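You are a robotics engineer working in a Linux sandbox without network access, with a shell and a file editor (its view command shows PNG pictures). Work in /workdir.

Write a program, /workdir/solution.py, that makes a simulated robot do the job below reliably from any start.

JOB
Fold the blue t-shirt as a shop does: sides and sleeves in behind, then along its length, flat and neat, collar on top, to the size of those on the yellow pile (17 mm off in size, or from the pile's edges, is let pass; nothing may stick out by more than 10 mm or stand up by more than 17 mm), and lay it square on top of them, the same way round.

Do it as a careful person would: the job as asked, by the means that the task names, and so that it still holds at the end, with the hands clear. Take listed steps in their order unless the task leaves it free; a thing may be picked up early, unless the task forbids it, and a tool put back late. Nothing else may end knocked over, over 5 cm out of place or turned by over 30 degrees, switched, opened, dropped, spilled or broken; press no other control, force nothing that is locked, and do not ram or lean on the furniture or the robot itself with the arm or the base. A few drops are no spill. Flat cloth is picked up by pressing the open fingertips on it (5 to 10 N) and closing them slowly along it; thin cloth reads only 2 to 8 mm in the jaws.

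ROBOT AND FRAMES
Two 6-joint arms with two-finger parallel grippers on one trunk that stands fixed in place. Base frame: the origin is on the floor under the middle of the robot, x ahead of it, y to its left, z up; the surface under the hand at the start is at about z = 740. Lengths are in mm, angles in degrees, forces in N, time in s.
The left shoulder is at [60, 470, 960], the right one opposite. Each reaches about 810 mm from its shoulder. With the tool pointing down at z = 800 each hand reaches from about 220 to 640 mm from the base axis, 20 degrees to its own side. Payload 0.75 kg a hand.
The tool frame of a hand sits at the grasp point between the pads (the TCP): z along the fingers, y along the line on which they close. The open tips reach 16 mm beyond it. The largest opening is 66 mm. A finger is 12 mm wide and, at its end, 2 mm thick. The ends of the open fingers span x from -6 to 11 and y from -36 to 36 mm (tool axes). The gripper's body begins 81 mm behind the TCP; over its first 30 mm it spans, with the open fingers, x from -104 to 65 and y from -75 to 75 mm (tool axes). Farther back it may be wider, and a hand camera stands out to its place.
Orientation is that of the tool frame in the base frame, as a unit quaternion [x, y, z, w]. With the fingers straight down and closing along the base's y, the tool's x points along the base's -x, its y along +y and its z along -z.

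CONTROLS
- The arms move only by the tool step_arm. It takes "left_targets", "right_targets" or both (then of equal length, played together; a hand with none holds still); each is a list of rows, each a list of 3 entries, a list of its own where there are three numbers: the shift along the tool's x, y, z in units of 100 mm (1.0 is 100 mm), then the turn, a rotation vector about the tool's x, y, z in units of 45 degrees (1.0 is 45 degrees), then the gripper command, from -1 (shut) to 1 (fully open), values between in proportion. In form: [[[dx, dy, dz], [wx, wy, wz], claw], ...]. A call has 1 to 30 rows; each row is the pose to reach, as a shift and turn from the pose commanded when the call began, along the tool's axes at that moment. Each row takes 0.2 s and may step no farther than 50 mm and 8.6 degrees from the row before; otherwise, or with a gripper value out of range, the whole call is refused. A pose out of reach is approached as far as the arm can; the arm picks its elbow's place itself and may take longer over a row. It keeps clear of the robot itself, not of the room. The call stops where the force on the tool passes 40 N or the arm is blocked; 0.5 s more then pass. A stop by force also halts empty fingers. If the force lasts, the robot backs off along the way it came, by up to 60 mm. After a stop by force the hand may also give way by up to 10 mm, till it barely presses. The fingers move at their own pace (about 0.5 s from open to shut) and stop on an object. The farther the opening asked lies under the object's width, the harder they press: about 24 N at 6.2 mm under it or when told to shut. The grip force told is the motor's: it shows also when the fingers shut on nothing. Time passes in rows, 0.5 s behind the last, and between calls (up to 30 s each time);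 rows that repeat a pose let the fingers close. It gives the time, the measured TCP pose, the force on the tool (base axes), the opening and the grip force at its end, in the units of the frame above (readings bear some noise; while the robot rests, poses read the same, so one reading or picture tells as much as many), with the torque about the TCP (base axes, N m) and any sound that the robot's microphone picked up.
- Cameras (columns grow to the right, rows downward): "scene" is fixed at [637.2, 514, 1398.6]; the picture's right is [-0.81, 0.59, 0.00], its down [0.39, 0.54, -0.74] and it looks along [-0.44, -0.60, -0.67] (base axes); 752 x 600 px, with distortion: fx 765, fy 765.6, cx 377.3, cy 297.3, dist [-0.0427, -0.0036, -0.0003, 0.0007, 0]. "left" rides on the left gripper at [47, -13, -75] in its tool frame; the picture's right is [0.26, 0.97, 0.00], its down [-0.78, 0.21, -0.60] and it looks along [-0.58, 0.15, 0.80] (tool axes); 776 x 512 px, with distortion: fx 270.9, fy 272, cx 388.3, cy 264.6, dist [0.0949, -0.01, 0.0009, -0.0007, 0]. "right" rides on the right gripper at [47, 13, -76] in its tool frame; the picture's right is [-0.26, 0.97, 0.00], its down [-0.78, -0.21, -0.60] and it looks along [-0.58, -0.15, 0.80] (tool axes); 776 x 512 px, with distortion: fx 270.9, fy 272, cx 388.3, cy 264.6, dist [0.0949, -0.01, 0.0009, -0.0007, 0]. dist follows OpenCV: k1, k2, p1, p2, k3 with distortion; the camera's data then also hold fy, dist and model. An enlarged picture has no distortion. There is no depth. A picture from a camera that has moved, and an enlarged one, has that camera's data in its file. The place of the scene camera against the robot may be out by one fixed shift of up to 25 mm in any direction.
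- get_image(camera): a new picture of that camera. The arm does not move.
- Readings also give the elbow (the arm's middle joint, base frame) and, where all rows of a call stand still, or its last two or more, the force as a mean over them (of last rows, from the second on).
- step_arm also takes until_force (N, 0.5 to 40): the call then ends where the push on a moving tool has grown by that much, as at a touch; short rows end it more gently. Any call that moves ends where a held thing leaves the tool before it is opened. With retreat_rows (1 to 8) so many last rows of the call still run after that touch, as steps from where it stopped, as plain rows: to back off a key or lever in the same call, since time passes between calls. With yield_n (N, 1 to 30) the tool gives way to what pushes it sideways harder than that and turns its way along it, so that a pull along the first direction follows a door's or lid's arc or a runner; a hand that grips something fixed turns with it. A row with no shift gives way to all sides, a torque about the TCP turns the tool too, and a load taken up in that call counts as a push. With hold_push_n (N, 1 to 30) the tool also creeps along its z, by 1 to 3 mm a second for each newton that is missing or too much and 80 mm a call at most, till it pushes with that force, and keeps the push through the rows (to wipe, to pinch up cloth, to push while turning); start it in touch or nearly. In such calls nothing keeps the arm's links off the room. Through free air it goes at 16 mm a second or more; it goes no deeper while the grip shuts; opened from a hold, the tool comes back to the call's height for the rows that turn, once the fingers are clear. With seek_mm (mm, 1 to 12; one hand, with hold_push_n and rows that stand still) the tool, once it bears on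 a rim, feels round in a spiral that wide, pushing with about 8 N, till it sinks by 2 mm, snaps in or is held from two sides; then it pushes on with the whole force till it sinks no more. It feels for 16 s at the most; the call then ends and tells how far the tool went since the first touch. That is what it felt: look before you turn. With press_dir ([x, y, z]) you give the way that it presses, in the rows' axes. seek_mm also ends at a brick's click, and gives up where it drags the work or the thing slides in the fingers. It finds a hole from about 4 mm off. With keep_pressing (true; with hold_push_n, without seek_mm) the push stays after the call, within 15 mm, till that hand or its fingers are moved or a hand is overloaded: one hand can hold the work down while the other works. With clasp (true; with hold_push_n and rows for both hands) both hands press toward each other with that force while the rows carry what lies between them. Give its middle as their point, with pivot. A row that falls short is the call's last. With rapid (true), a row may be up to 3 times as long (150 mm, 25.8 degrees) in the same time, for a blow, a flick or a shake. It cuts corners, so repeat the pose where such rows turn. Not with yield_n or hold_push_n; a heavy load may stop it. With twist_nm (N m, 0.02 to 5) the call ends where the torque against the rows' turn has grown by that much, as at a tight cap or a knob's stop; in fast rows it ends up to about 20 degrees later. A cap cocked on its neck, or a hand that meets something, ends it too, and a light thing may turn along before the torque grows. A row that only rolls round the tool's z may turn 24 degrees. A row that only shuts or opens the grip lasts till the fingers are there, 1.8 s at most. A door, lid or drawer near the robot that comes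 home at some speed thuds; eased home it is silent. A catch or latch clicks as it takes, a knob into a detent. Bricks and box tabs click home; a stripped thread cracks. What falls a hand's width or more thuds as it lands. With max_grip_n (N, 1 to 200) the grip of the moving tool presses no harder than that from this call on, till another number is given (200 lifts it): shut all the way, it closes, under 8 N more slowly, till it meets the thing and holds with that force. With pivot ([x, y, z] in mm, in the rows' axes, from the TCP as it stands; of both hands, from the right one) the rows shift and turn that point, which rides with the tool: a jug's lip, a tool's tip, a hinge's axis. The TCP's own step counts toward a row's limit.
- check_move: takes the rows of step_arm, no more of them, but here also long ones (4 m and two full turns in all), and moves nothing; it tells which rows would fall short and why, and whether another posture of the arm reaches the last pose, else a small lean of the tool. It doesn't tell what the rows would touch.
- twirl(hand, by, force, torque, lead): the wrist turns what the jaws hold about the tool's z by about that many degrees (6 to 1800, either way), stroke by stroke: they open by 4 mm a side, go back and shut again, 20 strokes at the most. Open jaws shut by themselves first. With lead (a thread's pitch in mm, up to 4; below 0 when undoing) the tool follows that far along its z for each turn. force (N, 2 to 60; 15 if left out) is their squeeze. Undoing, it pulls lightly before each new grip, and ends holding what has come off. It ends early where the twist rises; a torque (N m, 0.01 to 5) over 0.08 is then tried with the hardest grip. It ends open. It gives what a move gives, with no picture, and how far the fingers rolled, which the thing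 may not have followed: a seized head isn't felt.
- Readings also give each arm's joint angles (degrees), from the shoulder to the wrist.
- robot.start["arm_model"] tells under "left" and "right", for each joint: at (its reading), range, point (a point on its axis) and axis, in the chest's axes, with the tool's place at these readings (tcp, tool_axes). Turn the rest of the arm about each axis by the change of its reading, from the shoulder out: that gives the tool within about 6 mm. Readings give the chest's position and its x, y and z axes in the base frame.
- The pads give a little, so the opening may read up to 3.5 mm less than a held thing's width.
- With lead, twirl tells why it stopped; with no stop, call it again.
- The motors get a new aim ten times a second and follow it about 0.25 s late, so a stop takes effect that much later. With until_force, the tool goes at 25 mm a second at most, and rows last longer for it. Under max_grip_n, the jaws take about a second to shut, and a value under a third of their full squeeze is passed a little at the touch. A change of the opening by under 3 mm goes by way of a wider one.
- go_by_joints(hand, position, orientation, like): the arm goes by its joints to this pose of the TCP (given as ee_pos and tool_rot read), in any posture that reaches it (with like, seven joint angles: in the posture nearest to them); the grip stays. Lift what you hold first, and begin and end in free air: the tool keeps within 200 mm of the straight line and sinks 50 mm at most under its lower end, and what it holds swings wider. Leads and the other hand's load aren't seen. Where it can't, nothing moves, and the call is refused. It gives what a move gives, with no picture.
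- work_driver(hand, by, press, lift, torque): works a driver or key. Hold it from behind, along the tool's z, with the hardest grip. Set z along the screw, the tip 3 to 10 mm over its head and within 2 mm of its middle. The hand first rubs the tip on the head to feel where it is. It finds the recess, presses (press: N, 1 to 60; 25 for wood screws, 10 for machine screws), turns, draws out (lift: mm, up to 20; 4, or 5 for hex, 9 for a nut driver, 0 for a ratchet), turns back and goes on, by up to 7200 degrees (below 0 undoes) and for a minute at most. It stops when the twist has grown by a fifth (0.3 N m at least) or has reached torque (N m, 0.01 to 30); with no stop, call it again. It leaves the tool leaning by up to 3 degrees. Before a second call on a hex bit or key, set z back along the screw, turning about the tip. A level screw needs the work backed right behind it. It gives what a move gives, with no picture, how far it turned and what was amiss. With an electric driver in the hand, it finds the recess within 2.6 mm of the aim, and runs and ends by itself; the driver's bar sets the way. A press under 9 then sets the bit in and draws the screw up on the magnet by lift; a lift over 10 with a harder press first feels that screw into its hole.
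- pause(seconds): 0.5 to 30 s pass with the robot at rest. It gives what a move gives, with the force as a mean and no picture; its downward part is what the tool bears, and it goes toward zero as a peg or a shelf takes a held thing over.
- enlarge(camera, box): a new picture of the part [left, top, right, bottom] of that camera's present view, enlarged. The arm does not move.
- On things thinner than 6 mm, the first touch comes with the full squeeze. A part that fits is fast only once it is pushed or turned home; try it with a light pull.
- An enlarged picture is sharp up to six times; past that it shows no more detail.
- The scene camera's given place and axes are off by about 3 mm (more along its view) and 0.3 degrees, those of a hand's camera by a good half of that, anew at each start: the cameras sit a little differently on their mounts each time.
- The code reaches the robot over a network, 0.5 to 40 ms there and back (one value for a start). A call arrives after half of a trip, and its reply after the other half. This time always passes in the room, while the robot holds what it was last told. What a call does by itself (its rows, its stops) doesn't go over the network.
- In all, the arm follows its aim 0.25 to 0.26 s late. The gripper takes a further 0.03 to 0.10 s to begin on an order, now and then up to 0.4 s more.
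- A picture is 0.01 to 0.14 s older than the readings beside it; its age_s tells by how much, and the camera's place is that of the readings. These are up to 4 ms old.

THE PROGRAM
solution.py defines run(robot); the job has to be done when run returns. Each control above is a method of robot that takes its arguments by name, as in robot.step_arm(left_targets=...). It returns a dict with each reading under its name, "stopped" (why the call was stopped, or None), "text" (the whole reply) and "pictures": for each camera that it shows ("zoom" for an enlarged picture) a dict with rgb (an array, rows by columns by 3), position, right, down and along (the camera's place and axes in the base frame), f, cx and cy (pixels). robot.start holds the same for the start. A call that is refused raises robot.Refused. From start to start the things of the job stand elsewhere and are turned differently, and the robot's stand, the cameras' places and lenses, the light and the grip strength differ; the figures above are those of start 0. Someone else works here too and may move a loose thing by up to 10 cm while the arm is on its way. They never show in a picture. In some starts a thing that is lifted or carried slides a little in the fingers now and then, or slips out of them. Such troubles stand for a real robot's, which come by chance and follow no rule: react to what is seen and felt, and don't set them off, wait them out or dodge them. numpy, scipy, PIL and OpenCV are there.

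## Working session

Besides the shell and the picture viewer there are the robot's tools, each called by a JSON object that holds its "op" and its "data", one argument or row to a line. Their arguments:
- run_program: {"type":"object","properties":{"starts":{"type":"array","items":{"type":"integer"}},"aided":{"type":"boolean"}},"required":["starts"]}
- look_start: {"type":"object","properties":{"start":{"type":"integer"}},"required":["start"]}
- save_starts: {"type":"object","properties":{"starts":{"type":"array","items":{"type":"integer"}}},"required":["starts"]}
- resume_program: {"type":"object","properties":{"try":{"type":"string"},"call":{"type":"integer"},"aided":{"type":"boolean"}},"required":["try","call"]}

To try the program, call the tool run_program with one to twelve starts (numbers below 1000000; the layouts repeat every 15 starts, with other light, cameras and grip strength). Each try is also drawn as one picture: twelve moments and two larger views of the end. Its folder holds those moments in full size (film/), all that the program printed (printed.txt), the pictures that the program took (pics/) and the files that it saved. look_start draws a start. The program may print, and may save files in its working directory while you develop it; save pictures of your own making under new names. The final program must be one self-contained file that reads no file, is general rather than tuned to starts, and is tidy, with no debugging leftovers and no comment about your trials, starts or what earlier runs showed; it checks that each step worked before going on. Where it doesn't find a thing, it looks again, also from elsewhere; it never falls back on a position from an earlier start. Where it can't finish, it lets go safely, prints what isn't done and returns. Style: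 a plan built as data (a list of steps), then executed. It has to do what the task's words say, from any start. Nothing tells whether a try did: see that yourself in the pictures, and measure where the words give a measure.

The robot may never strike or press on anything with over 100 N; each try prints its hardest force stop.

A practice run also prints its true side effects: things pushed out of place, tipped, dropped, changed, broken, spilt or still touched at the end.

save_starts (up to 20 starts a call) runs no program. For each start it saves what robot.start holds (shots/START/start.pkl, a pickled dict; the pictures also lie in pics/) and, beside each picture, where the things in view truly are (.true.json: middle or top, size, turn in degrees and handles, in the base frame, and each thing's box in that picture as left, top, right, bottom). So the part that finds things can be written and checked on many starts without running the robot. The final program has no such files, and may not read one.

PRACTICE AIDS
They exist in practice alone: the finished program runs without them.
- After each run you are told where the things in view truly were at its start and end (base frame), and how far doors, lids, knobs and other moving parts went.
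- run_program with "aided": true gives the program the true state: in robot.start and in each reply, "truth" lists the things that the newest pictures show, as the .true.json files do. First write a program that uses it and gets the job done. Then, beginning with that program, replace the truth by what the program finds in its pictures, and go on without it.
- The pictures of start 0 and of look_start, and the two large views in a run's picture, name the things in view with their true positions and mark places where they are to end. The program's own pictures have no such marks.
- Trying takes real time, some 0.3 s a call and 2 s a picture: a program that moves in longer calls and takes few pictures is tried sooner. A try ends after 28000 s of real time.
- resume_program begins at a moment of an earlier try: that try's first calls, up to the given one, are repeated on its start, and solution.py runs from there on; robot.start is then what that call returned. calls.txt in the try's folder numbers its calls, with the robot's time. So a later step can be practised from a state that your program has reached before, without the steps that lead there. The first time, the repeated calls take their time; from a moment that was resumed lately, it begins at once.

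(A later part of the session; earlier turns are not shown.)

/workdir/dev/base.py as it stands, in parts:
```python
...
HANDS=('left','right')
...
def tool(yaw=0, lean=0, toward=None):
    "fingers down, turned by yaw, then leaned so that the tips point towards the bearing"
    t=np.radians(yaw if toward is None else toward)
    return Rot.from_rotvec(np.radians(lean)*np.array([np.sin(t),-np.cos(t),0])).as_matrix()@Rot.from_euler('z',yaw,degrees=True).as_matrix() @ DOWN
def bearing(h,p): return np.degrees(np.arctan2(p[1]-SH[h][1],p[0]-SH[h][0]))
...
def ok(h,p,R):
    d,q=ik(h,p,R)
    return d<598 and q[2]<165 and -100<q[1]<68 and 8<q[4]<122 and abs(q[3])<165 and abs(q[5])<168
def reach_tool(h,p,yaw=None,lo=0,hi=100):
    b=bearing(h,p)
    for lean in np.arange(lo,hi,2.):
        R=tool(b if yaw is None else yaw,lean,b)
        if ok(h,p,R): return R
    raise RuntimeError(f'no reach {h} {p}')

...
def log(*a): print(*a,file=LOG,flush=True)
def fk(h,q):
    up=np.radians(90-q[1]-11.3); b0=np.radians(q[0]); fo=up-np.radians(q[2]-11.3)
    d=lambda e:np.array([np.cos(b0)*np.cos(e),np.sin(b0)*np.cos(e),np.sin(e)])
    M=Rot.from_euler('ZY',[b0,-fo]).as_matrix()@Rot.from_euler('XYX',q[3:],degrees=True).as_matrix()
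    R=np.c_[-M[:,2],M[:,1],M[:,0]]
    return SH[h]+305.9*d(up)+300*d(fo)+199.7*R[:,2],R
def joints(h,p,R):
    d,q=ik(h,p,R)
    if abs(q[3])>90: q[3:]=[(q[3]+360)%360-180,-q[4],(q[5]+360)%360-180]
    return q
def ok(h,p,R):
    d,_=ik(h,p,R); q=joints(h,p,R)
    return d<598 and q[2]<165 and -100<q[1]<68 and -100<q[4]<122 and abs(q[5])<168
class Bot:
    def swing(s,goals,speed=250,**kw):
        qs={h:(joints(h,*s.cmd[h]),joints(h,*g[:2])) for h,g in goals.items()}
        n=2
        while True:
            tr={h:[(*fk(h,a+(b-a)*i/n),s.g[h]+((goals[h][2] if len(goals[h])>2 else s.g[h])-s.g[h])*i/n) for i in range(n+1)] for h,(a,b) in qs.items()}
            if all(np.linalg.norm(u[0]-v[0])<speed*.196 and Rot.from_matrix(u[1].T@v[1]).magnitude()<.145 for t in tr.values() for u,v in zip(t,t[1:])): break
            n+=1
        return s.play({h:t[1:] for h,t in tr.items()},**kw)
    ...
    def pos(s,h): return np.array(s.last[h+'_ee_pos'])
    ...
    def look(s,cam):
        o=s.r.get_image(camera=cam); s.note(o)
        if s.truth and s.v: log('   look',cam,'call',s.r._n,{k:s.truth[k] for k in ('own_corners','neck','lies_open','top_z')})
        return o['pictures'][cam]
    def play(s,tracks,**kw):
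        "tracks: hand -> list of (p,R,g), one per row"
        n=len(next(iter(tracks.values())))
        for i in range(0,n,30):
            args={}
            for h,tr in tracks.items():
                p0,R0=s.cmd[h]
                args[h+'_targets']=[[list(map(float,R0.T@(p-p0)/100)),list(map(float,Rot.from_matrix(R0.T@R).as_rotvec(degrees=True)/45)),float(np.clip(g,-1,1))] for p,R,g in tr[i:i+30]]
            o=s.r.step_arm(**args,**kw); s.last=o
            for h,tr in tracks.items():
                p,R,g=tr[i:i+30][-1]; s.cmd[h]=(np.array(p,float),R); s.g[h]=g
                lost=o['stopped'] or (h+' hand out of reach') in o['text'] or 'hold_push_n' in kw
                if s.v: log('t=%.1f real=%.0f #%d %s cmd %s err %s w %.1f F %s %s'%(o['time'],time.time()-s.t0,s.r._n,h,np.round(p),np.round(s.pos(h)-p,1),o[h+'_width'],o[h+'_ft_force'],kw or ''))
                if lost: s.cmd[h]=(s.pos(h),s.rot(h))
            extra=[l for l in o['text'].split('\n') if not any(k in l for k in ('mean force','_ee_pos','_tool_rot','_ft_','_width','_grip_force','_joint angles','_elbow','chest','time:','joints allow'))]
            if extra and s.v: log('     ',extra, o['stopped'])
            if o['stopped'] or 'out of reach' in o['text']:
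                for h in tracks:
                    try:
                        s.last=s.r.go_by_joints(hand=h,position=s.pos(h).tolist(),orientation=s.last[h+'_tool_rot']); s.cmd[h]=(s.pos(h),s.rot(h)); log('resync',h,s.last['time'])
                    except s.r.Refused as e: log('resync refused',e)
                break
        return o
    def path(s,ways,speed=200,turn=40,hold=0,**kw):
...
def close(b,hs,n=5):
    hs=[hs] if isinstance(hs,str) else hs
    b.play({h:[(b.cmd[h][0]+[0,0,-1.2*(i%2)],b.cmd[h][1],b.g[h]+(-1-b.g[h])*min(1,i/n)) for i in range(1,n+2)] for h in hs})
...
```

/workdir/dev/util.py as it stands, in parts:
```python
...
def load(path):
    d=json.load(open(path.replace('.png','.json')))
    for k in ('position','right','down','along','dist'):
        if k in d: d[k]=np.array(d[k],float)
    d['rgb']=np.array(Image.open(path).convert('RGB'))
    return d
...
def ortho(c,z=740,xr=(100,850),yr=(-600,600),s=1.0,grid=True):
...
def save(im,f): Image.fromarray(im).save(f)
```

```bash
cd /workdir && cat dev/exp5.py && cat dev/util.py && cat dev/mont.py && cat shots/0/pics/*scene*.true.json | head -150
```

```text
def C_(b): return np.array(b.truth['own_corners'])
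def air_grab(b,h,i,depth=0,up=14):
    t=C_(b)[i]+[0,0,up]
    be=bearing(h,t); R=tool(be,85); z=R[:,2]
    b.swing({h:(t-130*z-[0,0,20],R,1)}); b.look(h)
    t=C_(b)[i]+[0,0,up]
    b.move(h,t+depth*z,R,speed=150); b.look(h)
    close(b,h,3)
def wrap(a,p=360): return (a+p/2)%p-p/2
def lay(b,y0,w,hang):
    def both(x,z): 
        return {h:(np.array([x,y0+sg*w,z]),reach_tool(h,[x,y0+sg*w,z],-sg*50,lo=20)) for h,sg in (('left',1),('right',-1))}
    b.swing(both(620,TZ+hang+30)); b.look('scene')
    W=[both(620,TZ+hang-10),both(450,TZ+hang*.4),both(330,800),both(255,765)]
    b.path({h:[x[h] for x in W] for h in HANDS},speed=170)
    b.path({h:[(None,None,-.1)] for h in HANDS})
    b.path({k:[(b.cmd[k][0]+[0,0,60],None,.3),(b.cmd[k][0]+[30,0,160],None,1)] for k in HANDS})
    b.swing({'left':([300,330,1050],tool(0),1),'right':([300,-330,1050],tool(0),1)}); b.look('scene')
def pinch2(b,i,j):
    C=C_(b); c=np.array(b.truth['centre'])
    if C[i,1]<C[j,1]: i,j=j,i
    G={}
    for h,k in (('left',i),('right',j)):
        d=unit((c-C[k])[:2]); p=np.array([*(C[k,:2]+14*d),TZ+16]); p[0]=max(p[0],250)
        be=bearing(h,p); yaw=be+wrap(np.degrees(np.arctan2(d[1],d[0]))-be,180)
        for lean in range(0,46,3):
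            R=tool(yaw,lean)
            if ok(h,p,R): break
        else: R=reach_tool(h,p)
        G[h]=(p,R)
    b.swing({h:(p-70*R[:,2],R,.5) for h,(p,R) in G.items()})
    b.path({h:[(p+[0,0,25],),(p-[0,0,8],)] for h,(p,R) in G.items()},speed=120)
    close(b,HANDS,6)
    for h in HANDS: b.look(h)
    b.path({h:[(p-70*R[:,2],)] for h,(p,R) in G.items()})
def run(robot):
    b=Bot(robot)
    c=np.array(b.truth['centre']); y0=b.truth['centre'][1]-130
    h='right'; o='left'
    b.path({'left':[([300,330,1050],tool(0),1)],'right':[(c+[0,0,120],reach_tool(h,c+[0,0,120]),1)]})
    p=c*[1,1,0]+[0,0,778]
    b.move(h,p); close(b,h,5)
    top=np.array([400,0,1330.])
    b.move(h,p+[0,0,80],reach_tool(h,p+[0,0,80]))
    b.swing({h:(top,reach_tool(h,top,lo=80))})
    b.look('scene')
    if b.truth['top_z']<1000: return
    i=C_(b)[:,2].argmin()
    air_grab(b,o,i)
    b.move(h,g=1)
    top=np.array([420,30,1380.]); away=np.array([250,-300,1200.])
    b.swing({h:(away,tool(bearing(h,away),80),1)})
    b.swing({o:(top,reach_tool(o,top,lo=80))})
    b.look('scene')
    if b.truth['top_z']<1000: return
    j=C_(b)[:,2].argmin(); D=b.pos(o)[2]-C_(b)[j,2]-25
    air_grab(b,h,j); log('pair',i,j,D)
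    lay(b,y0,D/2,330); snap(b,y0,480)
    if {i,j}!={2,3}:
        pinch2(b,2,3); lay(b,y0,195,350); snap(b,y0,480)
    pinch2(b,0,1); lay(b,y0,125,410); snap(b,y0,480)
import json, pickle, numpy as np, cv2
from PIL import Image
def load(path):
    d=json.load(open(path.replace('.png','.json')))
    for k in ('position','right','down','along','dist'):
        if k in d: d[k]=np.array(d[k],float)
    d['rgb']=np.array(Image.open(path).convert('RGB'))
    return d
def project(c,P):
    Q=(np.asarray(P,float)-c['position'])@np.array([c['right'],c['down'],c['along']]).T
    z=np.maximum(Q[...,2],1e-3); x=Q[...,0]/z; y=Q[...,1]/z
    k1,k2,p1,p2,k3=c.get('dist',[0]*5)
    r2=x*x+y*y; k=1+k1*r2+k2*r2**2+k3*r2**3
    u=(x*k+2*p1*x*y+p2*(r2+2*x*x))*c['f']+c['cx']; v=(y*k+p1*(r2+2*y*y)+2*p2*x*y)*c.get('fy',c['f'])+c['cy']
    bad=(Q[...,2]<1)|(r2>3.5)
    return np.stack([np.where(bad,-9999,u),np.where(bad,-9999,v)],-1)
def rays(c,uv):
    K=np.array([[c['f'],0,c['cx']],[0,c.get('fy',c['f']),c['cy']],[0,0,1]])
    n=cv2.undistortPointsIter(np.array(uv,float).reshape(-1,1,2),K,np.array(c.get('dist',[0]*5),float),None,None,(3,40,1e-8)).reshape(-1,2)
    d=n[:,:1]*c['right']+n[:,1:]*c['down']+c['along']
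    return d/np.linalg.norm(d,axis=1,keepdims=True)
def onplane(c,uv,z):
    d=rays(c,uv); return c['position']+d*((z-c['position'][2])/d[:,2:])
def ortho(c,z=740,xr=(100,850),yr=(-600,600),s=1.0,grid=True):
    xs=np.arange(xr[1],xr[0],-s); ys=np.arange(yr[1],yr[0],-s)
    P=np.stack(list(np.meshgrid(xs,ys,indexing='ij'))+[np.full((len(xs),len(ys)),z)],-1)
    uv=project(c,P).astype(np.float32)
    im=cv2.remap(c['rgb'],uv[...,0],uv[...,1],cv2.INTER_LINEAR)
    if grid:
        for x in range(-200,1200,100):
            r=int((xr[1]-x)/s)
            cv2.line(im,(0,r),(im.shape[1],r),(0,255,0),1) if grid==2 else cv2.line(im,(0,r),(10,r),(0,255,0),1)
            cv2.putText(im,str(x),(2,r-2),0,0.4,(0,255,0),1)
        for y in range(-900,900,100):
            q=int((yr[1]-y)/s)
            cv2.line(im,(q,0),(q,im.shape[0] if grid==2 else 10),(0,255,0),1); cv2.putText(im,str(y),(q+2,20),0,0.4,(0,255,0),1)
    return im
def save(im,f): Image.fromarray(im).save(f)
import sys
from PIL import Image, ImageDraw
import os
def mont(files,out,cols=2,scale=1.0,rot=False):
    ims=[]
    for f in files:
        im=Image.open(f).convert('RGB')
        if rot and 'scene' not in f and 'film' not in f: im=im.rotate(180)
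        im=im.resize((int(im.width*scale),int(im.height*scale)),Image.LANCZOS)
        d=ImageDraw.Draw(im); t=os.path.basename(f); d.rectangle([0,0,7*len(t),12],fill=(0,0,0)); d.text((2,0),t,fill=(255,255,0))
        ims.append(im)
    w=max(i.width for i in ims);h=max(i.height for i in ims)
    M=Image.new('RGB',(w*cols,h*((len(ims)+cols-1)//cols)))
    for i,im in enumerate(ims): M.paste(im,((i%cols)*w,(i//cols)*h))
    M.save(out)
if __name__=='__main__':
    mont(sys.argv[4:],sys.argv[1],int(sys.argv[2]),float(sys.argv[3]),rot=os.environ.get('ROT')=='1')
{"time_s": 0.0, "things": [{"name": "blue t-shirt", "centre": [482.0, 110.0, 768.0], "corners": [[362.0, 56.0, 744.0], [509.0, -7.0, 757.0], [579.0, 182.0, 755.0], [480.0, 209.0, 783.0]], "top_z": 819.0, "own_corners": [[515.0, 40.0, 742.0], [441.0, 100.0, 741.0], [560.0, 149.0, 741.0], [531.0, 112.0, 776.0]], "lies_open": 0.22, "neck": [524.0, 123.0, 769.0], "box": [187, 395, 361, 604]}, {"name": "folded yellow t-shirt", "centre": [415.0, 335.0, 771.0], "size": [189.0, 229.0, 21.0], "yaw": -86.0, "tilt": 0, "foot_top_z": [761.0, 782.0], "box": [376, 513, 612, 604]}, {"name": "folded yellow t-shirt", "centre": [428.0, 342.0, 750.0], "size": [189.0, 229.0, 21.0], "yaw": -89.0, "tilt": 0, "foot_top_z": [738.0, 762.0]}, {"name": "red tape gun", "centre": [589.0, -256.0, 769.0], "size": [307.0, 125.0, 58.0], "yaw": 10.0, "tilt": 0, "foot_top_z": [740.0, 798.0], "handles": [[500.0, -289.0, 769.0]], "box": [-6, 251, 148, 399]}, {"name": "brown carton left bottom flap", "centre": [305.0, -405.0, 749.0], "handles": [[270.0, -432.0, 750.0]], "moves": "turns", "axis": [0.0, -1.0, 0.03], "pivot": [348.0, -405.0, 749.0], "now": 0.0, "shut_open": [90.0, 0.0], "box": [154, 165, 257, 242]}, {"name": "brown carton left wall", "centre":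 [395.0, -405.0, 749.0], "moves": "turns", "axis": [-1.0, 0.0, 0.0], "pivot": [395.0, -490.0, 750.0], "now": 2.0, "shut_open": [90.0, 0.0], "box": [92, 183, 204, 267]}, {"name": "brown carton left top flap", "centre": [485.0, -405.0, 749.0], "handles": [[520.0, -405.0, 749.0]], "moves": "turns", "axis": [0.0, 1.0, -0.03], "pivot": [442.0, -405.0, 749.0], "now": 0.0, "shut_open": [90.0, 0.0], "box": [35, 206, 129, 284]}]}
```

View /workdir/start0/pics/000_scene.png

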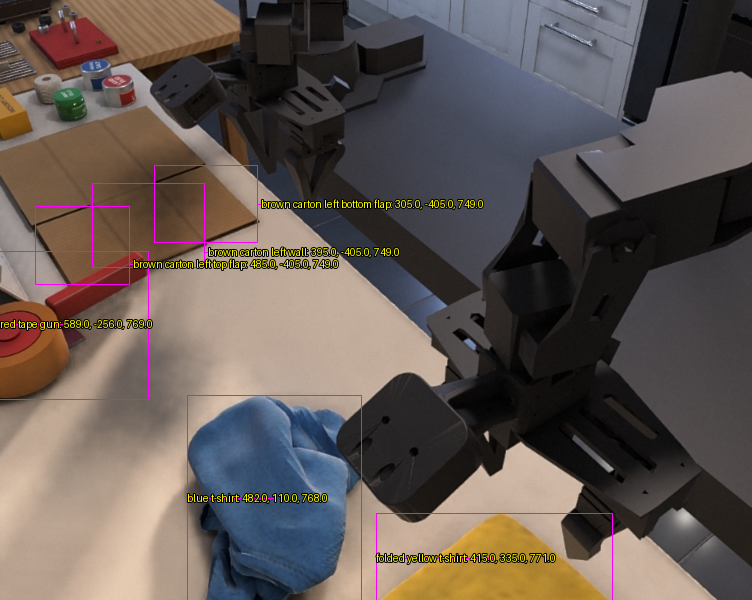

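```bash
cd /workdir && ls runs/007_start7 runs/007_start7/pics | head -80; ls view; cat runs/007_start7/calls.txt | cut -c1-100 | sed -n 1,100p | awk 'NR%3==0'
```

```text
runs/007_start7:
calls.txt
film
film.png
log.txt
pics
printed.txt
solution.py

runs/007_start7/pics:
000_left.json
000_left.png
000_right.json
000_right.png
000_scene.json
000_scene.png
007_scene.json
007_scene.png
009_left.json
009_left.png
011_left.json
011_left.png
018_scene.json
018_scene.png
020_right.json
020_right.png
022_right.json
022_right.png
026_scene.json
026_scene.png
035_scene.json
035_scene.png
037_right.json
037_right.png
041_left.json
041_left.png
050_left.json
050_left.png
051_right.json
051_right.png
054_scene.json
054_scene.png
063_scene.json
063_scene.png
065_right.json
065_right.png
069_left.json
069_left.png
075_left.json
075_left.png
076_right.json
076_right.png
080_scene.json
080_scene.png
089_scene.json
089_scene.png
091_right.json
091_right.png
095_left.json
095_left.png
a.png
all_left.png
all_right.png
all_scene.png
3 5.0 s step_arm
6 8.6 s get_image
9 13.3 s step_arm
12 16.3 s step_arm
15 21.0 s get_image
18 25.1 s step_arm
21 29.8 s step_arm
24 35.2 s go_by_joints
27 38.5 s step_arm
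30 42.7 s step_arm
33 46.9 s step_arm
36 52.1 s step_arm
39 55.4 s go_by_joints
42 57.4 s get_image
45 61.5 s get_image
48 67.1 s go_by_joints
51 72.5 s step_arm
54 74.5 s get_image
57 79.0 s get_image
60 85.6 s step_arm
63 87.5 s get_image
66 91.4 s get_image
69 97.3 s go_by_joints
72 102.6 s step_arm
75 104.5 s get_image
78 108.8 s get_image
```

```bash
cd /workdir && cat > /tmp/a.py <<'E'
import sys; sys.path.insert(0,'dev')
from util import *
ims=[ortho(load(f'runs/007_start7/pics/{n}_scene.png'),742,(150,750),(-420,420),1.3) for n in ('035','063','089')]
save(np.vstack(ims),'view/a.png')
E
python3 /tmp/a.py
```

```text
(no output)
```

View /workdir/view/a.png

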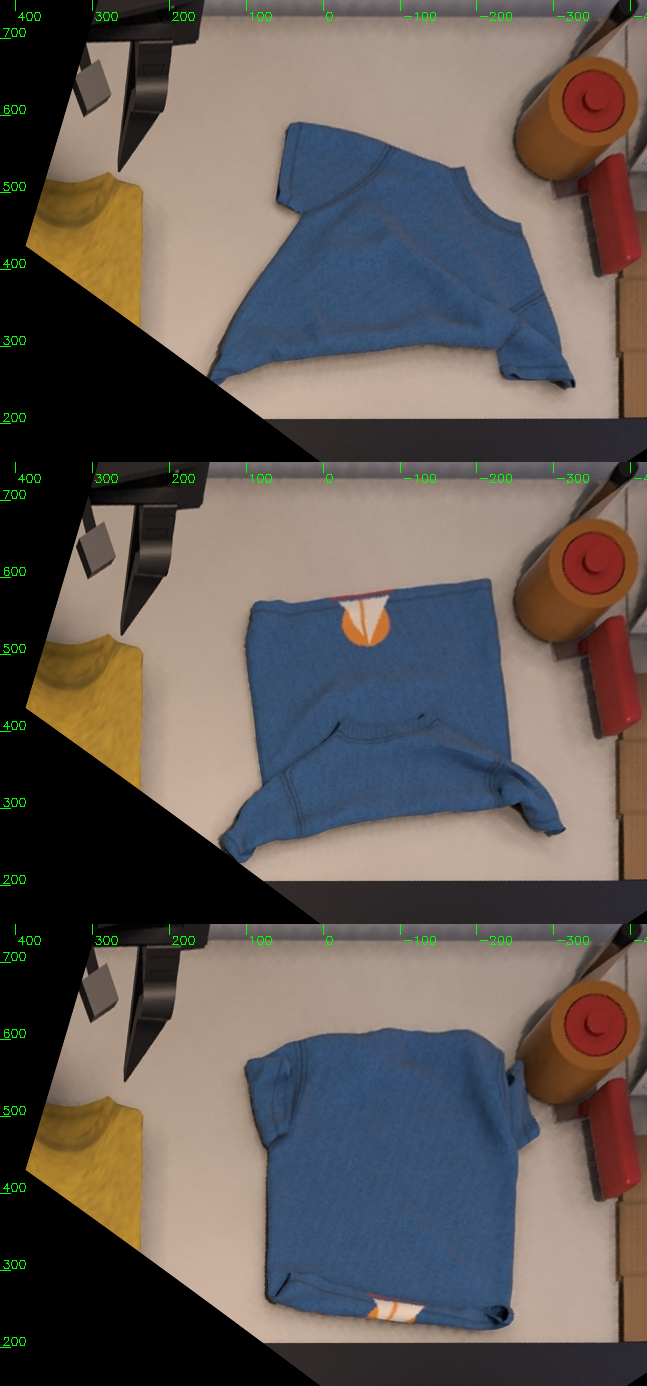

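```bash
cd /workdir && grep -n "look" runs/007_start7/log.txt | sed -n 7,9p; cat >> dev/base.py <<'E'

def wrap(a,p=360): return (a+p/2)%p-p/2
def C_(b): return np.array(b.truth['own_corners'])
def ang(d): return np.degrees(np.arctan2(d[1],d[0]))
def vec(a): return np.array([np.cos(np.radians(a)),np.sin(np.radians(a))])
def P3(p,z): return np.array([p[0],p[1],z],float)
def pinch_tool(h,p,closing):
    "closing: bearing of the line on which the jaws close"
    be=bearing(h,p); y0=be+wrap(closing-90-be,180); best=None
    for dy in range(-60,61,5):
        for lean in range(0,46,3):
            R=tool(y0+dy,lean)
            if ok(h,p,R):
                c=abs(dy)+lean*.7
                if best is None or c<best[0]: best=(c,R,y0+dy,lean)
                break
    log('pinch tool',h,np.round(p),best[2:])
    return best[1]
def pinch(b,G,g0=.3,z=748):
    G={h:(P3(p,z+8),pinch_tool(h,P3(p,z+8),c)) for h,(p,c) in G.items()}
    b.swing({h:(p-70*R[:,2],R,g0) for h,(p,R) in G.items()})
    b.path({h:[(p+[0,0,25],),(p-[0,0,8],)] for h,(p,R) in G.items()},speed=120)
    close(b,list(G),6)
    return G
def park(b):
    b.swing({'left':([300,380,1050],tool(0),1),'right':([300,-380,1050],tool(0),1)})
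E
cat > dev/exp6.py <<'E'
def run(robot):
    b=Bot(robot); b.look('scene')
    G=pinch(b,{'left':((266,140),-45),'right':((577,32),45)})
    b.path({h:[(p-70*R[:,2],)] for h,(p,R) in G.items()})
    yl,yr=185,-135
    def both(x,z,dx=0,dz=0):
        return {'left':(np.array([x,yl,z]),reach_tool('left',[x,yl,z],-50,lo=20)),
                'right':(np.array([x-dx,yr,z+dz]),reach_tool('right',[x-dx,yr,z+dz],50,lo=20))}
    b.swing(both(560,1130,0,65)); b.look('scene')
    W=[both(620,1110,0,65),both(560,1000,25,60),both(450,880,50,42),both(370,800,65,20),both(325,765,70,0)]
    b.path({h:[x[h] for x in W] for h in HANDS},speed=170)
    b.look('scene')
    b.path({h:[(None,None,-.1)] for h in HANDS})
    b.path({k:[(b.cmd[k][0]+[0,0,60],None,.3),(b.cmd[k][0]+[30,0,160],None,1)] for k in HANDS})
    park(b); b.look('scene')
E
cat dev/base.py dev/exp6.py > solution.py
cat > dev/ov.py <<'E'
import sys,glob,os; sys.path.insert(0,'/workdir/dev')
from util import *
# ov.py out cols scale files... : ortho views for files marked with '@z', raw otherwise
out,cols,s=sys.argv[1],int(sys.argv[2]),float(sys.argv[3]); ims=[]
xr=eval(os.environ.get('XR','(170,750)')); yr=eval(os.environ.get('YR','(-350,450)'))
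for f in sys.argv[4:]:
    if '@' in f:
        f,z=f.split('@'); im=ortho(load(f),float(z),xr,yr,s)
    else:
        im=np.array(Image.open(f).convert('RGB'))
        if 'scene' not in f and 'film' not in f and 'zoom' not in f: im=im[::-1,::-1]
        k=min((yr[1]-yr[0])/s/im.shape[1],(xr[1]-xr[0])/s/im.shape[0]); im=cv2.resize(im,None,fx=k,fy=k,interpolation=cv2.INTER_AREA)
    im=np.ascontiguousarray(im); cv2.putText(im,f.split('/')[-3][-8:]+' '+os.path.basename(f)[:-4],(30,im.shape[0]-5),0,.45,(255,255,0),1); ims.append(im)
w=max(i.shape[1] for i in ims); h=max(i.shape[0] for i in ims); M=np.zeros((h*((len(ims)+cols-1)//cols),w*cols,3),np.uint8)
for i,im in enumerate(ims): M[(i//cols)*h:(i//cols)*h+im.shape[0],(i%cols)*w:(i%cols)*w+im.shape[1]]=im
save(M,out)
E
```

```text
25:   look scene call 23 {'own_corners': [[613.0, -30.0, 860.0], [612.0, 153.0, 1085.0], [658.0, 60.0, 791.0], [615.0, -313.0, 1085.0]], 'neck': [630.0, -189.0, 860.0], 'lies_open': 0.23, 'top_z': 1108.0}
37:   look scene call 30 {'own_corners': [[476.0, -27.0, 742.0], [257.0, 160.0, 748.0], [592.0, 46.0, 747.0], [256.0, -305.0, 744.0]], 'neck': [493.0, -197.0, 742.0], 'lies_open': 0.64, 'top_z': 775.0}
39:   look right call 32 {'own_corners': [[476.0, -27.0, 742.0], [257.0, 160.0, 748.0], [592.0, 46.0, 747.0], [256.0, -305.0, 744.0]], 'neck': [493.0, -197.0, 742.0], 'lies_open': 0.64, 'top_z': 775.0}
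```

{"op": "resume_program", "data": {
  "try": "007_start7",
  "call": 35,
  "aided": true
}}

```text
start 7: the program crashed; ended at 49 s after 1 calls; force stops 0; side effects: none; picture: runs/008_start7/film.png
truly, at the start (base frame, mm): blue t-shirt middle [423.0, 50.0, 768.0], its own corners (two of the hem, then the upper outer ends) [[493.0, 16.0, 742.0], [396.0, 16.0, 741.0], [459.0, 129.0, 741.0], [460.0, 83.0, 777.0]], the middle of its top edge [447.0, 87.0, 769.0], 22% lying open; folded yellow t-shirt middle [399.0, 338.0, 771.0], turned -90.0 degrees; folded yellow t-shirt middle [409.0, 341.0, 750.0], turned -93.0 degrees; red tape gun middle [539.0, -306.0, 769.0], turned 10.0 degrees
truly, at the end (base frame, mm): blue t-shirt middle [389.0, -70.0, 747.0], its own corners (two of the hem, then the upper outer ends) [[476.0, -27.0, 742.0], [257.0, 160.0, 748.0], [592.0, 46.0, 747.0], [256.0, -305.0, 744.0]], the middle of its top edge [493.0, -197.0, 742.0], 64% lying open; folded yellow t-shirt middle [399.0, 338.0, 771.0], turned -90.0 degrees; folded yellow t-shirt middle [409.0, 341.0, 750.0], turned -93.0 degrees; brown carton left wall middle [345.0, -455.0, 749.0], turned to 2.0 degrees (shut 90.0, open 0.0); brown carton left top flap middle [435.0, -455.0, 749.0], turned to 0.0 degrees (shut 90.0, open 0.0); brown carton left bottom flap middle [255.0, -455.0, 749.0], turned to 0.0 degrees (shut 90.0, open 0.0); brown carton middle [345.0, -490.0, 742.0], turned -90.0 degrees; red tape gun middle [539.0, -306.0, 769.0], turned 10.0 degrees; brown carton front top flap middle [439.0, -490.0, 742.0], turned to 0.0 degrees (shut 90.0, open 0.0); brown carton front bottom flap middle [251.0, -490.0, 742.0], turned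 to 0.0 degrees (shut 90.0, open 0.0); leaflet middle [629.0, -595.0, 873.0], turned -90.0 degrees; brown carton back wall middle [345.0, -660.0, 752.0], turned to 178.0 degrees (shut 90.0, open 0.0); brown carton back top flap middle [439.0, -660.0, 752.0], turned to 0.0 degrees (shut 90.0, open 0.0)
truly, parts that move: brown carton left wall turns from 90 (shut) to 0 (open) degrees: 2 at the start, 2 to 2 on the way, 2 at the end; brown carton left top flap turns from 90 (shut) to 0 (open) degrees: 0 at the start, 0 to 0 on the way, 0 at the end; brown carton left bottom flap turns from 90 (shut) to 0 (open) degrees: 0 at the start, 0 to 0 on the way, 0 at the end; brown carton front top flap turns from 90 (shut) to 0 (open) degrees: 0 at the start, 0 to 0 on the way, 0 at the end; brown carton front bottom flap turns from 90 (shut) to 0 (open) degrees: 0 at the start, 0 to 0 on the way, 0 at the end; brown carton back bottom flap turns from 90 (shut) to 0 (open) degrees: 0 at the start, 0 to 0 on the way, 0 at the end; brown carton back wall turns from 90 (shut) to 0 (open) degrees: 178 at the start, 178 to 178 on the way, 178 at the end; brown carton back top flap turns from 90 (shut) to 0 (open) degrees: 0 at the start, 0 to 0 on the way, 0 at the end
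Traceback (most recent call last):
  File "solution.py", line 150, in run
    G=pinch(b,{'left':((266,140),-45),'right':((577,32),45)})
  File "solution.py", line 141, in pinch
    G={h:(P3(p,z+8),pinch_tool(h,P3(p,z+8),c)) for h,(p,c) in G.items()}
                    ~~~~~~~~~~^^^^^^^^^^^^^^^
  File "solution.py", line 138, in pinch_tool
    log('pinch tool',h,np.round(p),best[2:])
                                   ~~~~^^^^
TypeError: 'NoneType' object is not subscriptable
```

```bash
cd /workdir && sed -i 's/range(-60,61,5)/range(-90,91,5)/' dev/base.py && cat dev/base.py dev/exp6.py > solution.py
```

```text
(no output)
```

{"op": "resume_program", "data": {
  "try": "007_start7",
  "call": 35,
  "aided": true
}}

```text
start 7: the program crashed; ended at 49 s after 1 calls; force stops 0; side effects: none; picture: runs/009_start7/film.png
truly, at the start (base frame, mm): blue t-shirt middle [423.0, 50.0, 768.0], its own corners (two of the hem, then the upper outer ends) [[493.0, 16.0, 742.0], [396.0, 16.0, 741.0], [459.0, 129.0, 741.0], [460.0, 83.0, 777.0]], the middle of its top edge [447.0, 87.0, 769.0], 22% lying open; folded yellow t-shirt middle [399.0, 338.0, 771.0], turned -90.0 degrees; folded yellow t-shirt middle [409.0, 341.0, 750.0], turned -93.0 degrees; red tape gun middle [539.0, -306.0, 769.0], turned 10.0 degrees
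truly, at the end (base frame, mm): blue t-shirt middle [389.0, -70.0, 747.0], its own corners (two of the hem, then the upper outer ends) [[476.0, -27.0, 742.0], [257.0, 160.0, 748.0], [592.0, 46.0, 747.0], [256.0, -305.0, 744.0]], the middle of its top edge [493.0, -197.0, 742.0], 64% lying open; folded yellow t-shirt middle [399.0, 338.0, 771.0], turned -90.0 degrees; brown carton left wall middle [345.0, -455.0, 749.0], turned to 2.0 degrees (shut 90.0, open 0.0); brown carton left top flap middle [435.0, -455.0, 749.0], turned to 0.0 degrees (shut 90.0, open 0.0); brown carton left bottom flap middle [255.0, -455.0, 749.0], turned to 0.0 degrees (shut 90.0, open 0.0); brown carton middle [345.0, -490.0, 742.0], turned -90.0 degrees; red tape gun middle [539.0, -306.0, 769.0], turned 10.0 degrees; brown carton front top flap middle [439.0, -490.0, 742.0], turned to 0.0 degrees (shut 90.0, open 0.0); brown carton front bottom flap middle [251.0, -490.0, 742.0], turned to 0.0 degrees (shut 90.0, open 0.0); leaflet middle [629.0, -595.0, 873.0], turned -90.0 degrees; brown carton back wall middle [345.0, -660.0, 752.0], turned to 178.0 degrees (shut 90.0, open 0.0); brown carton back top flap middle [439.0, -660.0, 752.0], turned to 0.0 degrees (shut 90.0, open 0.0)
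truly, parts that move: brown carton left wall turns from 90 (shut) to 0 (open) degrees: 2 at the start, 2 to 2 on the way, 2 at the end; brown carton left top flap turns from 90 (shut) to 0 (open) degrees: 0 at the start, 0 to 0 on the way, 0 at the end; brown carton left bottom flap turns from 90 (shut) to 0 (open) degrees: 0 at the start, 0 to 0 on the way, 0 at the end; brown carton front top flap turns from 90 (shut) to 0 (open) degrees: 0 at the start, 0 to 0 on the way, 0 at the end; brown carton front bottom flap turns from 90 (shut) to 0 (open) degrees: 0 at the start, 0 to 0 on the way, 0 at the end; brown carton back wall turns from 90 (shut) to 0 (open) degrees: 178 at the start, 178 to 178 on the way, 178 at the end; brown carton back top flap turns from 90 (shut) to 0 (open) degrees: 0 at the start, 0 to 0 on the way, 0 at the end
Traceback (most recent call last):
  File "solution.py", line 150, in run
    G=pinch(b,{'left':((266,140),-45),'right':((577,32),45)})
  File "solution.py", line 141, in pinch
    G={h:(P3(p,z+8),pinch_tool(h,P3(p,z+8),c)) for h,(p,c) in G.items()}
                    ~~~~~~~~~~^^^^^^^^^^^^^^^
  File "solution.py", line 138, in pinch_tool
    log('pinch tool',h,np.round(p),best[2:])
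                                   ~~~~^^^^
TypeError: 'NoneType' object is not subscriptable
```

```bash
cd /workdir && python3 -c "
import pickle
s=pickle.load(open('shots/0/start.pkl','rb'))
print(s.keys())
m=s['arm_model']['left']
for k,v in m.items():
    if isinstance(v,list) and isinstance(v[0],dict):
        for j in v: print(j)
    else: print(k,v)
print({k:v for k,v in s['pictures']['left'].items() if k!='rgb'})
"
```

```text
dict_keys(['stopped', 'text', 'time', 'left_ee_pos', 'left_tool_rot', 'left_ft_force', 'left_ft_torque', 'left_width', 'left_grip_force', 'left_joint angles', 'left_elbow', 'right_ee_pos', 'right_tool_rot', 'right_ft_force', 'right_ft_torque', 'right_width', 'right_grip_force', 'right_joint angles', 'right_elbow', 'chest position', 'chest axes', 'pictures', 'arm_model'])
at [18.64, 5.95, 0.0, 90.89, 0.04, 84.37, 18.4]
range [[-175.0, 175.0], [-104.0, 70.0], [0.0, 0.0], [2.0, 178.0], [-175.0, 175.0], [-105.0, 126.0], [-175.0, 175.0]]
point [[60.0, 470.0, -48.0], [60.0, 470.0, 0.0], [60.0, 470.0, 0.0], [145.6, 441.1, 292.2], [333.7, 377.7, 268.4], [427.8, 346.0, 256.5], [425.7, 346.6, 151.8]]
axis [[0.0, 0.0, -1.0], [0.3196, 0.9476, 0.0], [0.0, 0.0, 0.0], [0.3196, 0.9476, 0.0], [-0.9408, 0.3173, 0.1189], [0.3195, 0.9476, -0.0007], [0.0201, -0.0061, 0.9998]]
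slides [False, False, False, False, False, False, False]
tcp [423.9, 347.2, 56.8]
tool_axes [[-0.9998, 0.0032, 0.0194], [0.0034, 1.0, 0.006], [-0.0193, 0.0061, -0.9998]]
{'position': array([ 377.1,  334.2, 1093.2]), 'right': array([-0.2526,  0.9675,  0.012 ]), 'down': array([0.7878, 0.1985, 0.583 ]), 'along': array([ 0.5617,  0.1567, -0.8123]), 'f': 270.9, 'cx': 388.3, 'cy': 264.6, 'fy': 272.0, 'dist': array([ 0.0949, -0.01  ,  0.0009, -0.0007,  0.    ]), 'model': 'radial', 'age_s': 0.038}
```

```bash
cd /workdir && sed -i 's/for lean in range(0,46,3):\n            R=tool(y0/X/; s/range(0,46,3)/range(0,52,3)/' dev/base.py && cat > dev/mock.py <<'E'
"kinematic dry run: python3 dev/mock.py [solution.py]"
import sys,runpy,pickle,os,numpy as np,json,glob
from scipy.spatial.transform import Rotation as Rot
os.chdir('/tmp')
B=runpy.run_path('/workdir/dev/base.py')
class Mock:
    class Refused(Exception): pass
    def __init__(s):
        s.start=pickle.load(open('/workdir/shots/7/start.pkl','rb')); s.st=dict(s.start); s._n=0
        s.tr=json.load(open(glob.glob('/workdir/shots/7/pics/*scene*.true.json')[0]))
        s.start['truth']=s.tr
    def step_arm(s,left_targets=None,right_targets=None,**kw):
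        s._n+=1; s.st=dict(s.st)
        for h,T in (('left',left_targets),('right',right_targets)):
            if not T: continue
            p0=np.array(s.st[h+'_ee_pos']); R0=Rot.from_quat(s.st[h+'_tool_rot']); pp,RR=p0,R0; bad=0
            assert len(T)<=30
            for d,w,g in T:
                p=p0+R0.apply(np.array(d)*100); R=R0*Rot.from_rotvec(np.array(w)*45,degrees=True)
                k=3 if kw.get('rapid') else 1
                assert np.linalg.norm(p-pp)<=50*k and (RR.inv()*R).magnitude()*57.296<=8.6*k,(s._n,h,p,pp)
                if not B['ok'](h,p,R.as_matrix()) and not bad: bad=1; print('call',s._n,h,'reach?',np.round(p),np.round(B['joints'](h,p,R.as_matrix())),round(B['ik'](h,p,R.as_matrix())[0]))
                pp,RR=p,R
            s.st[h+'_ee_pos']=list(pp); s.st[h+'_tool_rot']=list(RR.as_quat())
        s.st['time']+=.5+.2*len(left_targets or right_targets); s.st['text']=''
        return s.st
    def get_image(s,camera): return dict(s.st,truth=s.tr)
    def enlarge(s,**k): return dict(s.st,truth=s.tr)
    def pause(s,seconds): return s.st
    def go_by_joints(s,**k): return s.st
m=Mock(); runpy.run_path('/workdir/solution.py')['run'](m); print('mock ok',m.st['time'])
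E
cat dev/base.py dev/exp6.py > solution.py && python3 dev/mock.py; grep pinch /tmp/log.txt
```

```text
call 2 right reach? [577.  32. 748.] [ 47.  69.  48. -37.  15.  43.] 574
call 3 right reach? [577.  32. 747.] [ 47.  69.  48. -37.  15.  43.] 575
mock ok 19.9
pinch tool left [266. 140. 756.] (np.float64(-135.0), 0)
pinch tool right [577.  32. 756.] (np.float64(35.0), 51)
```

```bash
cd /workdir && sed -i 's/((577,32),45)/((568,24),135)/' dev/exp6.py && cat dev/base.py dev/exp6.py > solution.py && python3 dev/mock.py; grep pinch /tmp/log.txt
```

```text
call 3 right reach? [568.  24. 747.] [44. 68. 46.  2. 24. -2.] 579
mock ok 19.7
pinch tool left [266. 140. 756.] (np.float64(-135.0), 0)
pinch tool right [568.  24. 756.] (np.float64(45.0), 42)
```

{"op": "resume_program", "data": {
  "try": "007_start7",
  "call": 35,
  "aided": true
}}

```text
start 7: the program ran to its end; ended at 71 s after 13 calls; force stops 0; side effects: none; picture: runs/010_start7/film.png
truly, at the start (base frame, mm): blue t-shirt middle [423.0, 50.0, 768.0], its own corners (two of the hem, then the upper outer ends) [[493.0, 16.0, 742.0], [396.0, 16.0, 741.0], [459.0, 129.0, 741.0], [460.0, 83.0, 777.0]], the middle of its top edge [447.0, 87.0, 769.0], 22% lying open; folded yellow t-shirt middle [399.0, 338.0, 771.0], turned -90.0 degrees; folded yellow t-shirt middle [409.0, 341.0, 750.0], turned -93.0 degrees; red tape gun middle [539.0, -306.0, 769.0], turned 10.0 degrees
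truly, at the end (base frame, mm): blue t-shirt middle [420.0, -10.0, 749.0], its own corners (two of the hem, then the upper outer ends) [[533.0, 180.0, 742.0], [299.0, 180.0, 750.0], [265.0, -126.0, 778.0], [533.0, -56.0, 741.0]], the middle of its top edge [439.0, -186.0, 742.0], 75% lying open; folded yellow t-shirt middle [399.0, 338.0, 771.0], turned -90.0 degrees; brown carton left bottom flap middle [255.0, -455.0, 749.0], turned to 0.0 degrees (shut 90.0, open 0.0); brown carton left wall middle [345.0, -455.0, 749.0], turned to 2.0 degrees (shut 90.0, open 0.0); brown carton middle [345.0, -490.0, 742.0], turned -90.0 degrees; brown carton front bottom flap middle [251.0, -490.0, 742.0], turned to 0.0 degrees (shut 90.0, open 0.0); brown carton left top flap middle [435.0, -455.0, 749.0], turned to 0.0 degrees (shut 90.0, open 0.0); brown carton front top flap middle [439.0, -490.0, 742.0], turned to 0.0 degrees (shut 90.0, open 0.0); red tape gun middle [539.0, -306.0, 769.0], turned 10.0 degrees; brown carton back wall middle [345.0, -660.0, 752.0], turned to 178.0 degrees (shut 90.0, open 0.0); brown carton back bottom flap middle [251.0, -660.0, 752.0], turned to 0.0 degrees (shut 90.0, open 0.0); brown carton back top flap middle [439.0, -660.0, 752.0], turned to 0.0 degrees (shut 90.0, open 0.0); leaflet middle [629.0, -595.0, 873.0], turned -90.0 degrees
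truly, parts that move: brown carton left wall turns from 90 (shut) to 0 (open) degrees: 2 at the start, 2 to 2 on the way, 2 at the end; brown carton left top flap turns from 90 (shut) to 0 (open) degrees: 0 at the start, 0 to 0 on the way, 0 at the end; brown carton left bottom flap turns from 90 (shut) to 0 (open) degrees: 0 at the start, 0 to 0 on the way, 0 at the end; brown carton front top flap turns from 90 (shut) to 0 (open) degrees: 0 at the start, 0 to 0 on the way, 0 at the end; brown carton front bottom flap turns from 90 (shut) to 0 (open) degrees: 0 at the start, 0 to 0 on the way, 0 at the end; brown carton back wall turns from 90 (shut) to 0 (open) degrees: 178 at the start, 178 to 178 on the way, 178 at the end; brown carton back top flap turns from 90 (shut) to 0 (open) degrees: 0 at the start, 0 to 0 on the way, 0 at the end; brown carton back bottom flap turns from 90 (shut) to 0 (open) degrees: 0 at the start, 0 to 0 on the way, 0 at the end
```

```bash
cd /workdir && cut -c1-170 runs/010_start7/log.txt; ls runs/010_start7/pics/*scene.png; P=(runs/010_start7/pics/*scene.png); python3 dev/ov.py view/a.png 2 1.3 ${P[-3]} ${P[-2]} ${P[-1]} ${P[-1]}@742
```

```text
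   look scene call 2 {'own_corners': [[476.0, -27.0, 742.0], [257.0, 160.0, 748.0], [592.0, 46.0, 747.0], [256.0, -305.0, 744.0]], 'neck': [493.0, -197.0, 742.0], 'lies_o
pinch tool left [266. 140. 756.] (np.float64(-135.0), 0)
pinch tool right [568.  24. 756.] (np.float64(45.0), 42)
t=53.9 real=3 #3 left cmd [266. 140. 826.] err [-0.6  4.9  4. ] w 43.0 F [0.6, -0.2, 1.3] 
t=53.9 real=3 #3 right cmd [535.  -9. 808.] err [-2.3 -6.3 -1.6] w 43.0 F [-5.9, -5.0, 2.1] 
t=55.5 real=7 #4 left cmd [266. 140. 748.] err [ 0.8  2.3 10.1] w 42.5 F [-2.1, 3.1, 14.6] 
t=55.5 real=7 #4 right cmd [568.  24. 748.] err [ 5.2  0.  18.4] w 42.8 F [-5.1, -6.8, 9.5] 
t=57.4 real=16 #5 left cmd [266. 140. 747.] err [ 4.  -1.7 11.4] w 5.6 F [1.2, -0.1, 15.2] 
t=57.4 real=16 #5 right cmd [568.  24. 747.] err [ 3.1  4.8 18.4] w 2.7 F [-6.6, -5.5, 9.0] 
t=58.8 real=23 #6 left cmd [266. 140. 826.] err [-4.4 12.4 -6.9] w 2.6 F [0.8, 0.1, -4.5] 
t=58.8 real=23 #6 right cmd [535.  -9. 808.] err [ -4.1  -1.7 -14.9] w 2.7 F [6.9, 5.9, -2.1] 
t=61.6 real=37 #7 left cmd [ 560.  185. 1130.] err [-12.   -9.2  -1.2] w 2.4 F [-7.5, 2.2, -3.9] 
t=61.6 real=37 #7 right cmd [ 560. -135. 1195.] err [ -0.2  10.3 -21.2] w 2.6 F [-0.9, 3.0, -3.8] 
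   look scene call 8 {'own_corners': [[542.0, 188.0, 850.0], [551.0, 174.0, 1124.0], [590.0, -107.0, 1156.0], [505.0, -85.0, 741.0]], 'neck': [572.0, -184.0, 941.0], 'lie
t=66.3 real=64 #9 left cmd [325. 185. 765.] err [-3.4 -3.6  6.2] w 2.6 F [-1.1, -3.8, 2.4] 
t=66.3 real=64 #9 right cmd [ 255. -135.  765.] err [6.2 4.9 8.3] w 2.6 F [1.5, 4.8, 2.0] 
   look scene call 10 {'own_corners': [[537.0, 178.0, 742.0], [326.0, 182.0, 767.0], [280.0, -114.0, 749.0], [533.0, -56.0, 741.0]], 'neck': [439.0, -186.0, 742.0], 'lies
t=67.8 real=73 #11 left cmd [325. 185. 765.] err [-5.4 -5.1  6.1] w 29.6 F [-2.2, 0.2, -0.3] 
t=67.8 real=73 #11 right cmd [ 255. -135.  765.] err [3.1 1.2 4.7] w 29.6 F [1.5, 1.8, 2.1] 
t=69.3 real=78 #12 left cmd [355. 185. 925.] err [-11.6   4.2  -9.3] w 65.5 F [-0.6, -0.6, -3.0] 
t=69.3 real=78 #12 right cmd [ 285. -135.  925.] err [-5.8 -5.3 -7.7] w 65.6 F [-1.8, -0.5, -2.9] 
t=71.2 real=81 #13 left cmd [ 300.  380. 1050.] err [-6.5  2.3 -3.5] w 65.5 F [0.3, -0.9, -0.6] 
t=71.2 real=81 #13 right cmd [ 300. -380. 1050.] err [-3.8 -0.7 -2.5] w 65.6 F [-0.2, -0.3, -2.8] 
   look scene call 14 {'own_corners': [[533.0, 180.0, 742.0], [299.0, 180.0, 750.0], [265.0, -126.0, 778.0], [533.0, -56.0, 741.0]], 'neck': [439.0, -186.0, 742.0], 'lies
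runs/010_start7/pics/045_scene.png
runs/010_start7/pics/053_scene.png
runs/010_start7/pics/055_scene.png
runs/010_start7/pics/059_scene.png
```

View /workdir/view/a.png

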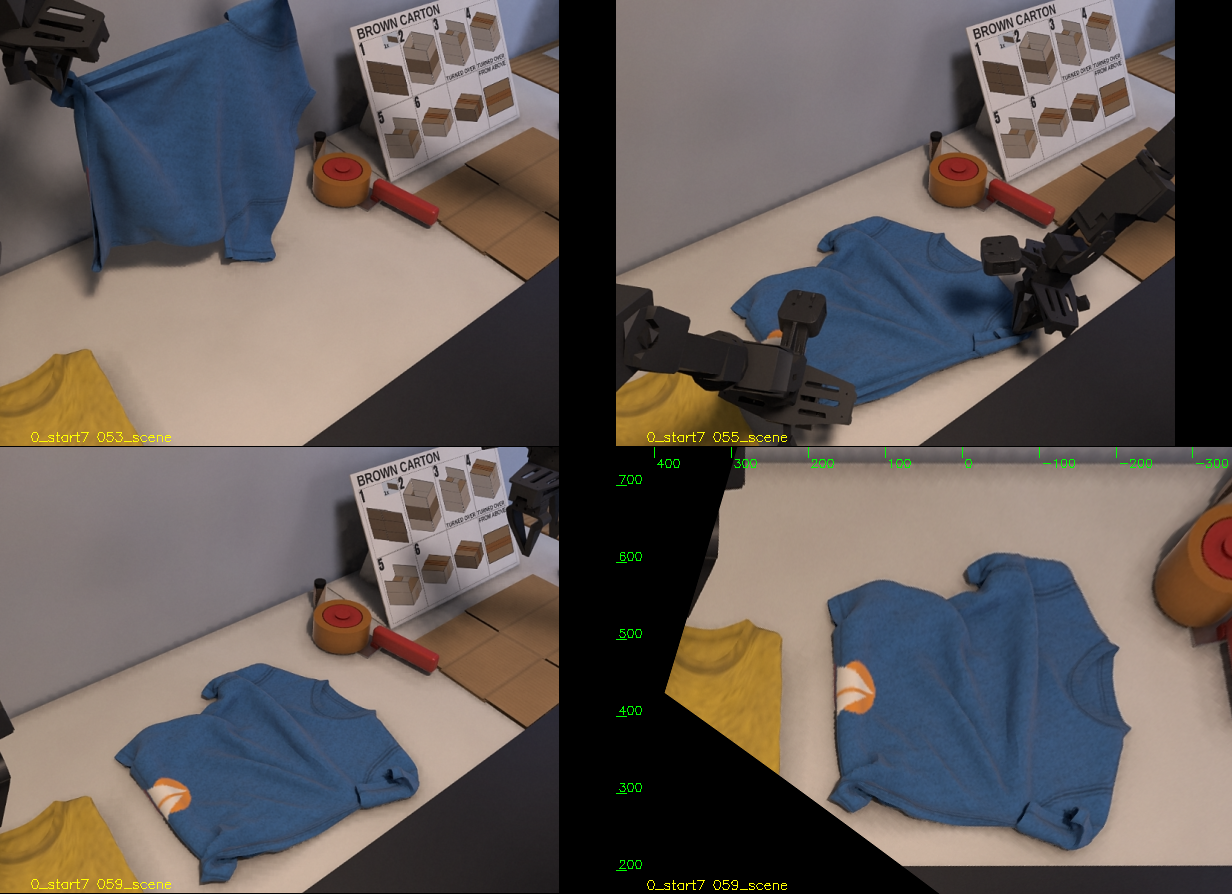

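```bash
cd /workdir && python3 - <<'E'
s=open('dev/base.py').read()
s=s.replace("""                if lost: s.cmd""","""                jl(h,[joints(h,*x[:2]).round(2).tolist() for x in tr[i:i+30]],o[h+'_joint angles'],bool(lost))
                if lost: s.cmd""")
s=s.replace("def fk(h,q):","JL=open('jl.txt','w')\ndef jl(*a): print(json.dumps(a),file=JL,flush=True)\ndef fk(h,q):")
s+='''
def settle(b,T,n=2,tol=2.5,zw=1):
    "T: hand -> wanted measured position"
    for i in range(n):
        e={h:(np.array(p)-b.pos(h))*[1,1,zw] for h,p in T.items()}
        if max(np.linalg.norm(x) for x in e.values())<tol: break
        b.path({h:[(b.cmd[h][0]+e[h],)] for h in T})
def nip(b,G,w=32,press=6,z=756):
    "G: hand -> (xy, R)"
    G={h:(P3(p,z),R) for h,(p,R) in G.items()}
    b.swing({h:(p+[0,0,70],R,w/33-1) for h,(p,R) in G.items()})
    b.path({h:[(p+[0,0,28],)] for h,(p,R) in G.items()},speed=120)
    settle(b,{h:p+[0,0,24] for h,(p,R) in G.items()},1)
    b.path({h:[(b.cmd[h][0]-[0,0,24+press],)] for h in G},speed=80)
    for h in G: b.look(h)
    close(b,list(G),5)
    for h in G: b.look(h)
def let_go(b,hs,w=26,back=None):
    b.play({h:[(b.cmd[h][0]+[0,0,1.2*(i%2)],b.cmd[h][1],w/33-1) for i in range(2)] for h in hs})
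    b.path({h:[(b.cmd[h][0]+(np.array([0,0,25]) if back is None else back[h]),),(b.cmd[h][0]+[0,0,90]+(0 if back is None else back[h]),)] for h in hs},speed=150)
'''
open('dev/base.py','w').write(s)
E
XR="(200,620)" YR="(-330,200)" python3 dev/ov.py view/a.png 1 0.7 runs/007_start7/pics/063_scene.png@750
```

```text
(no output)
```

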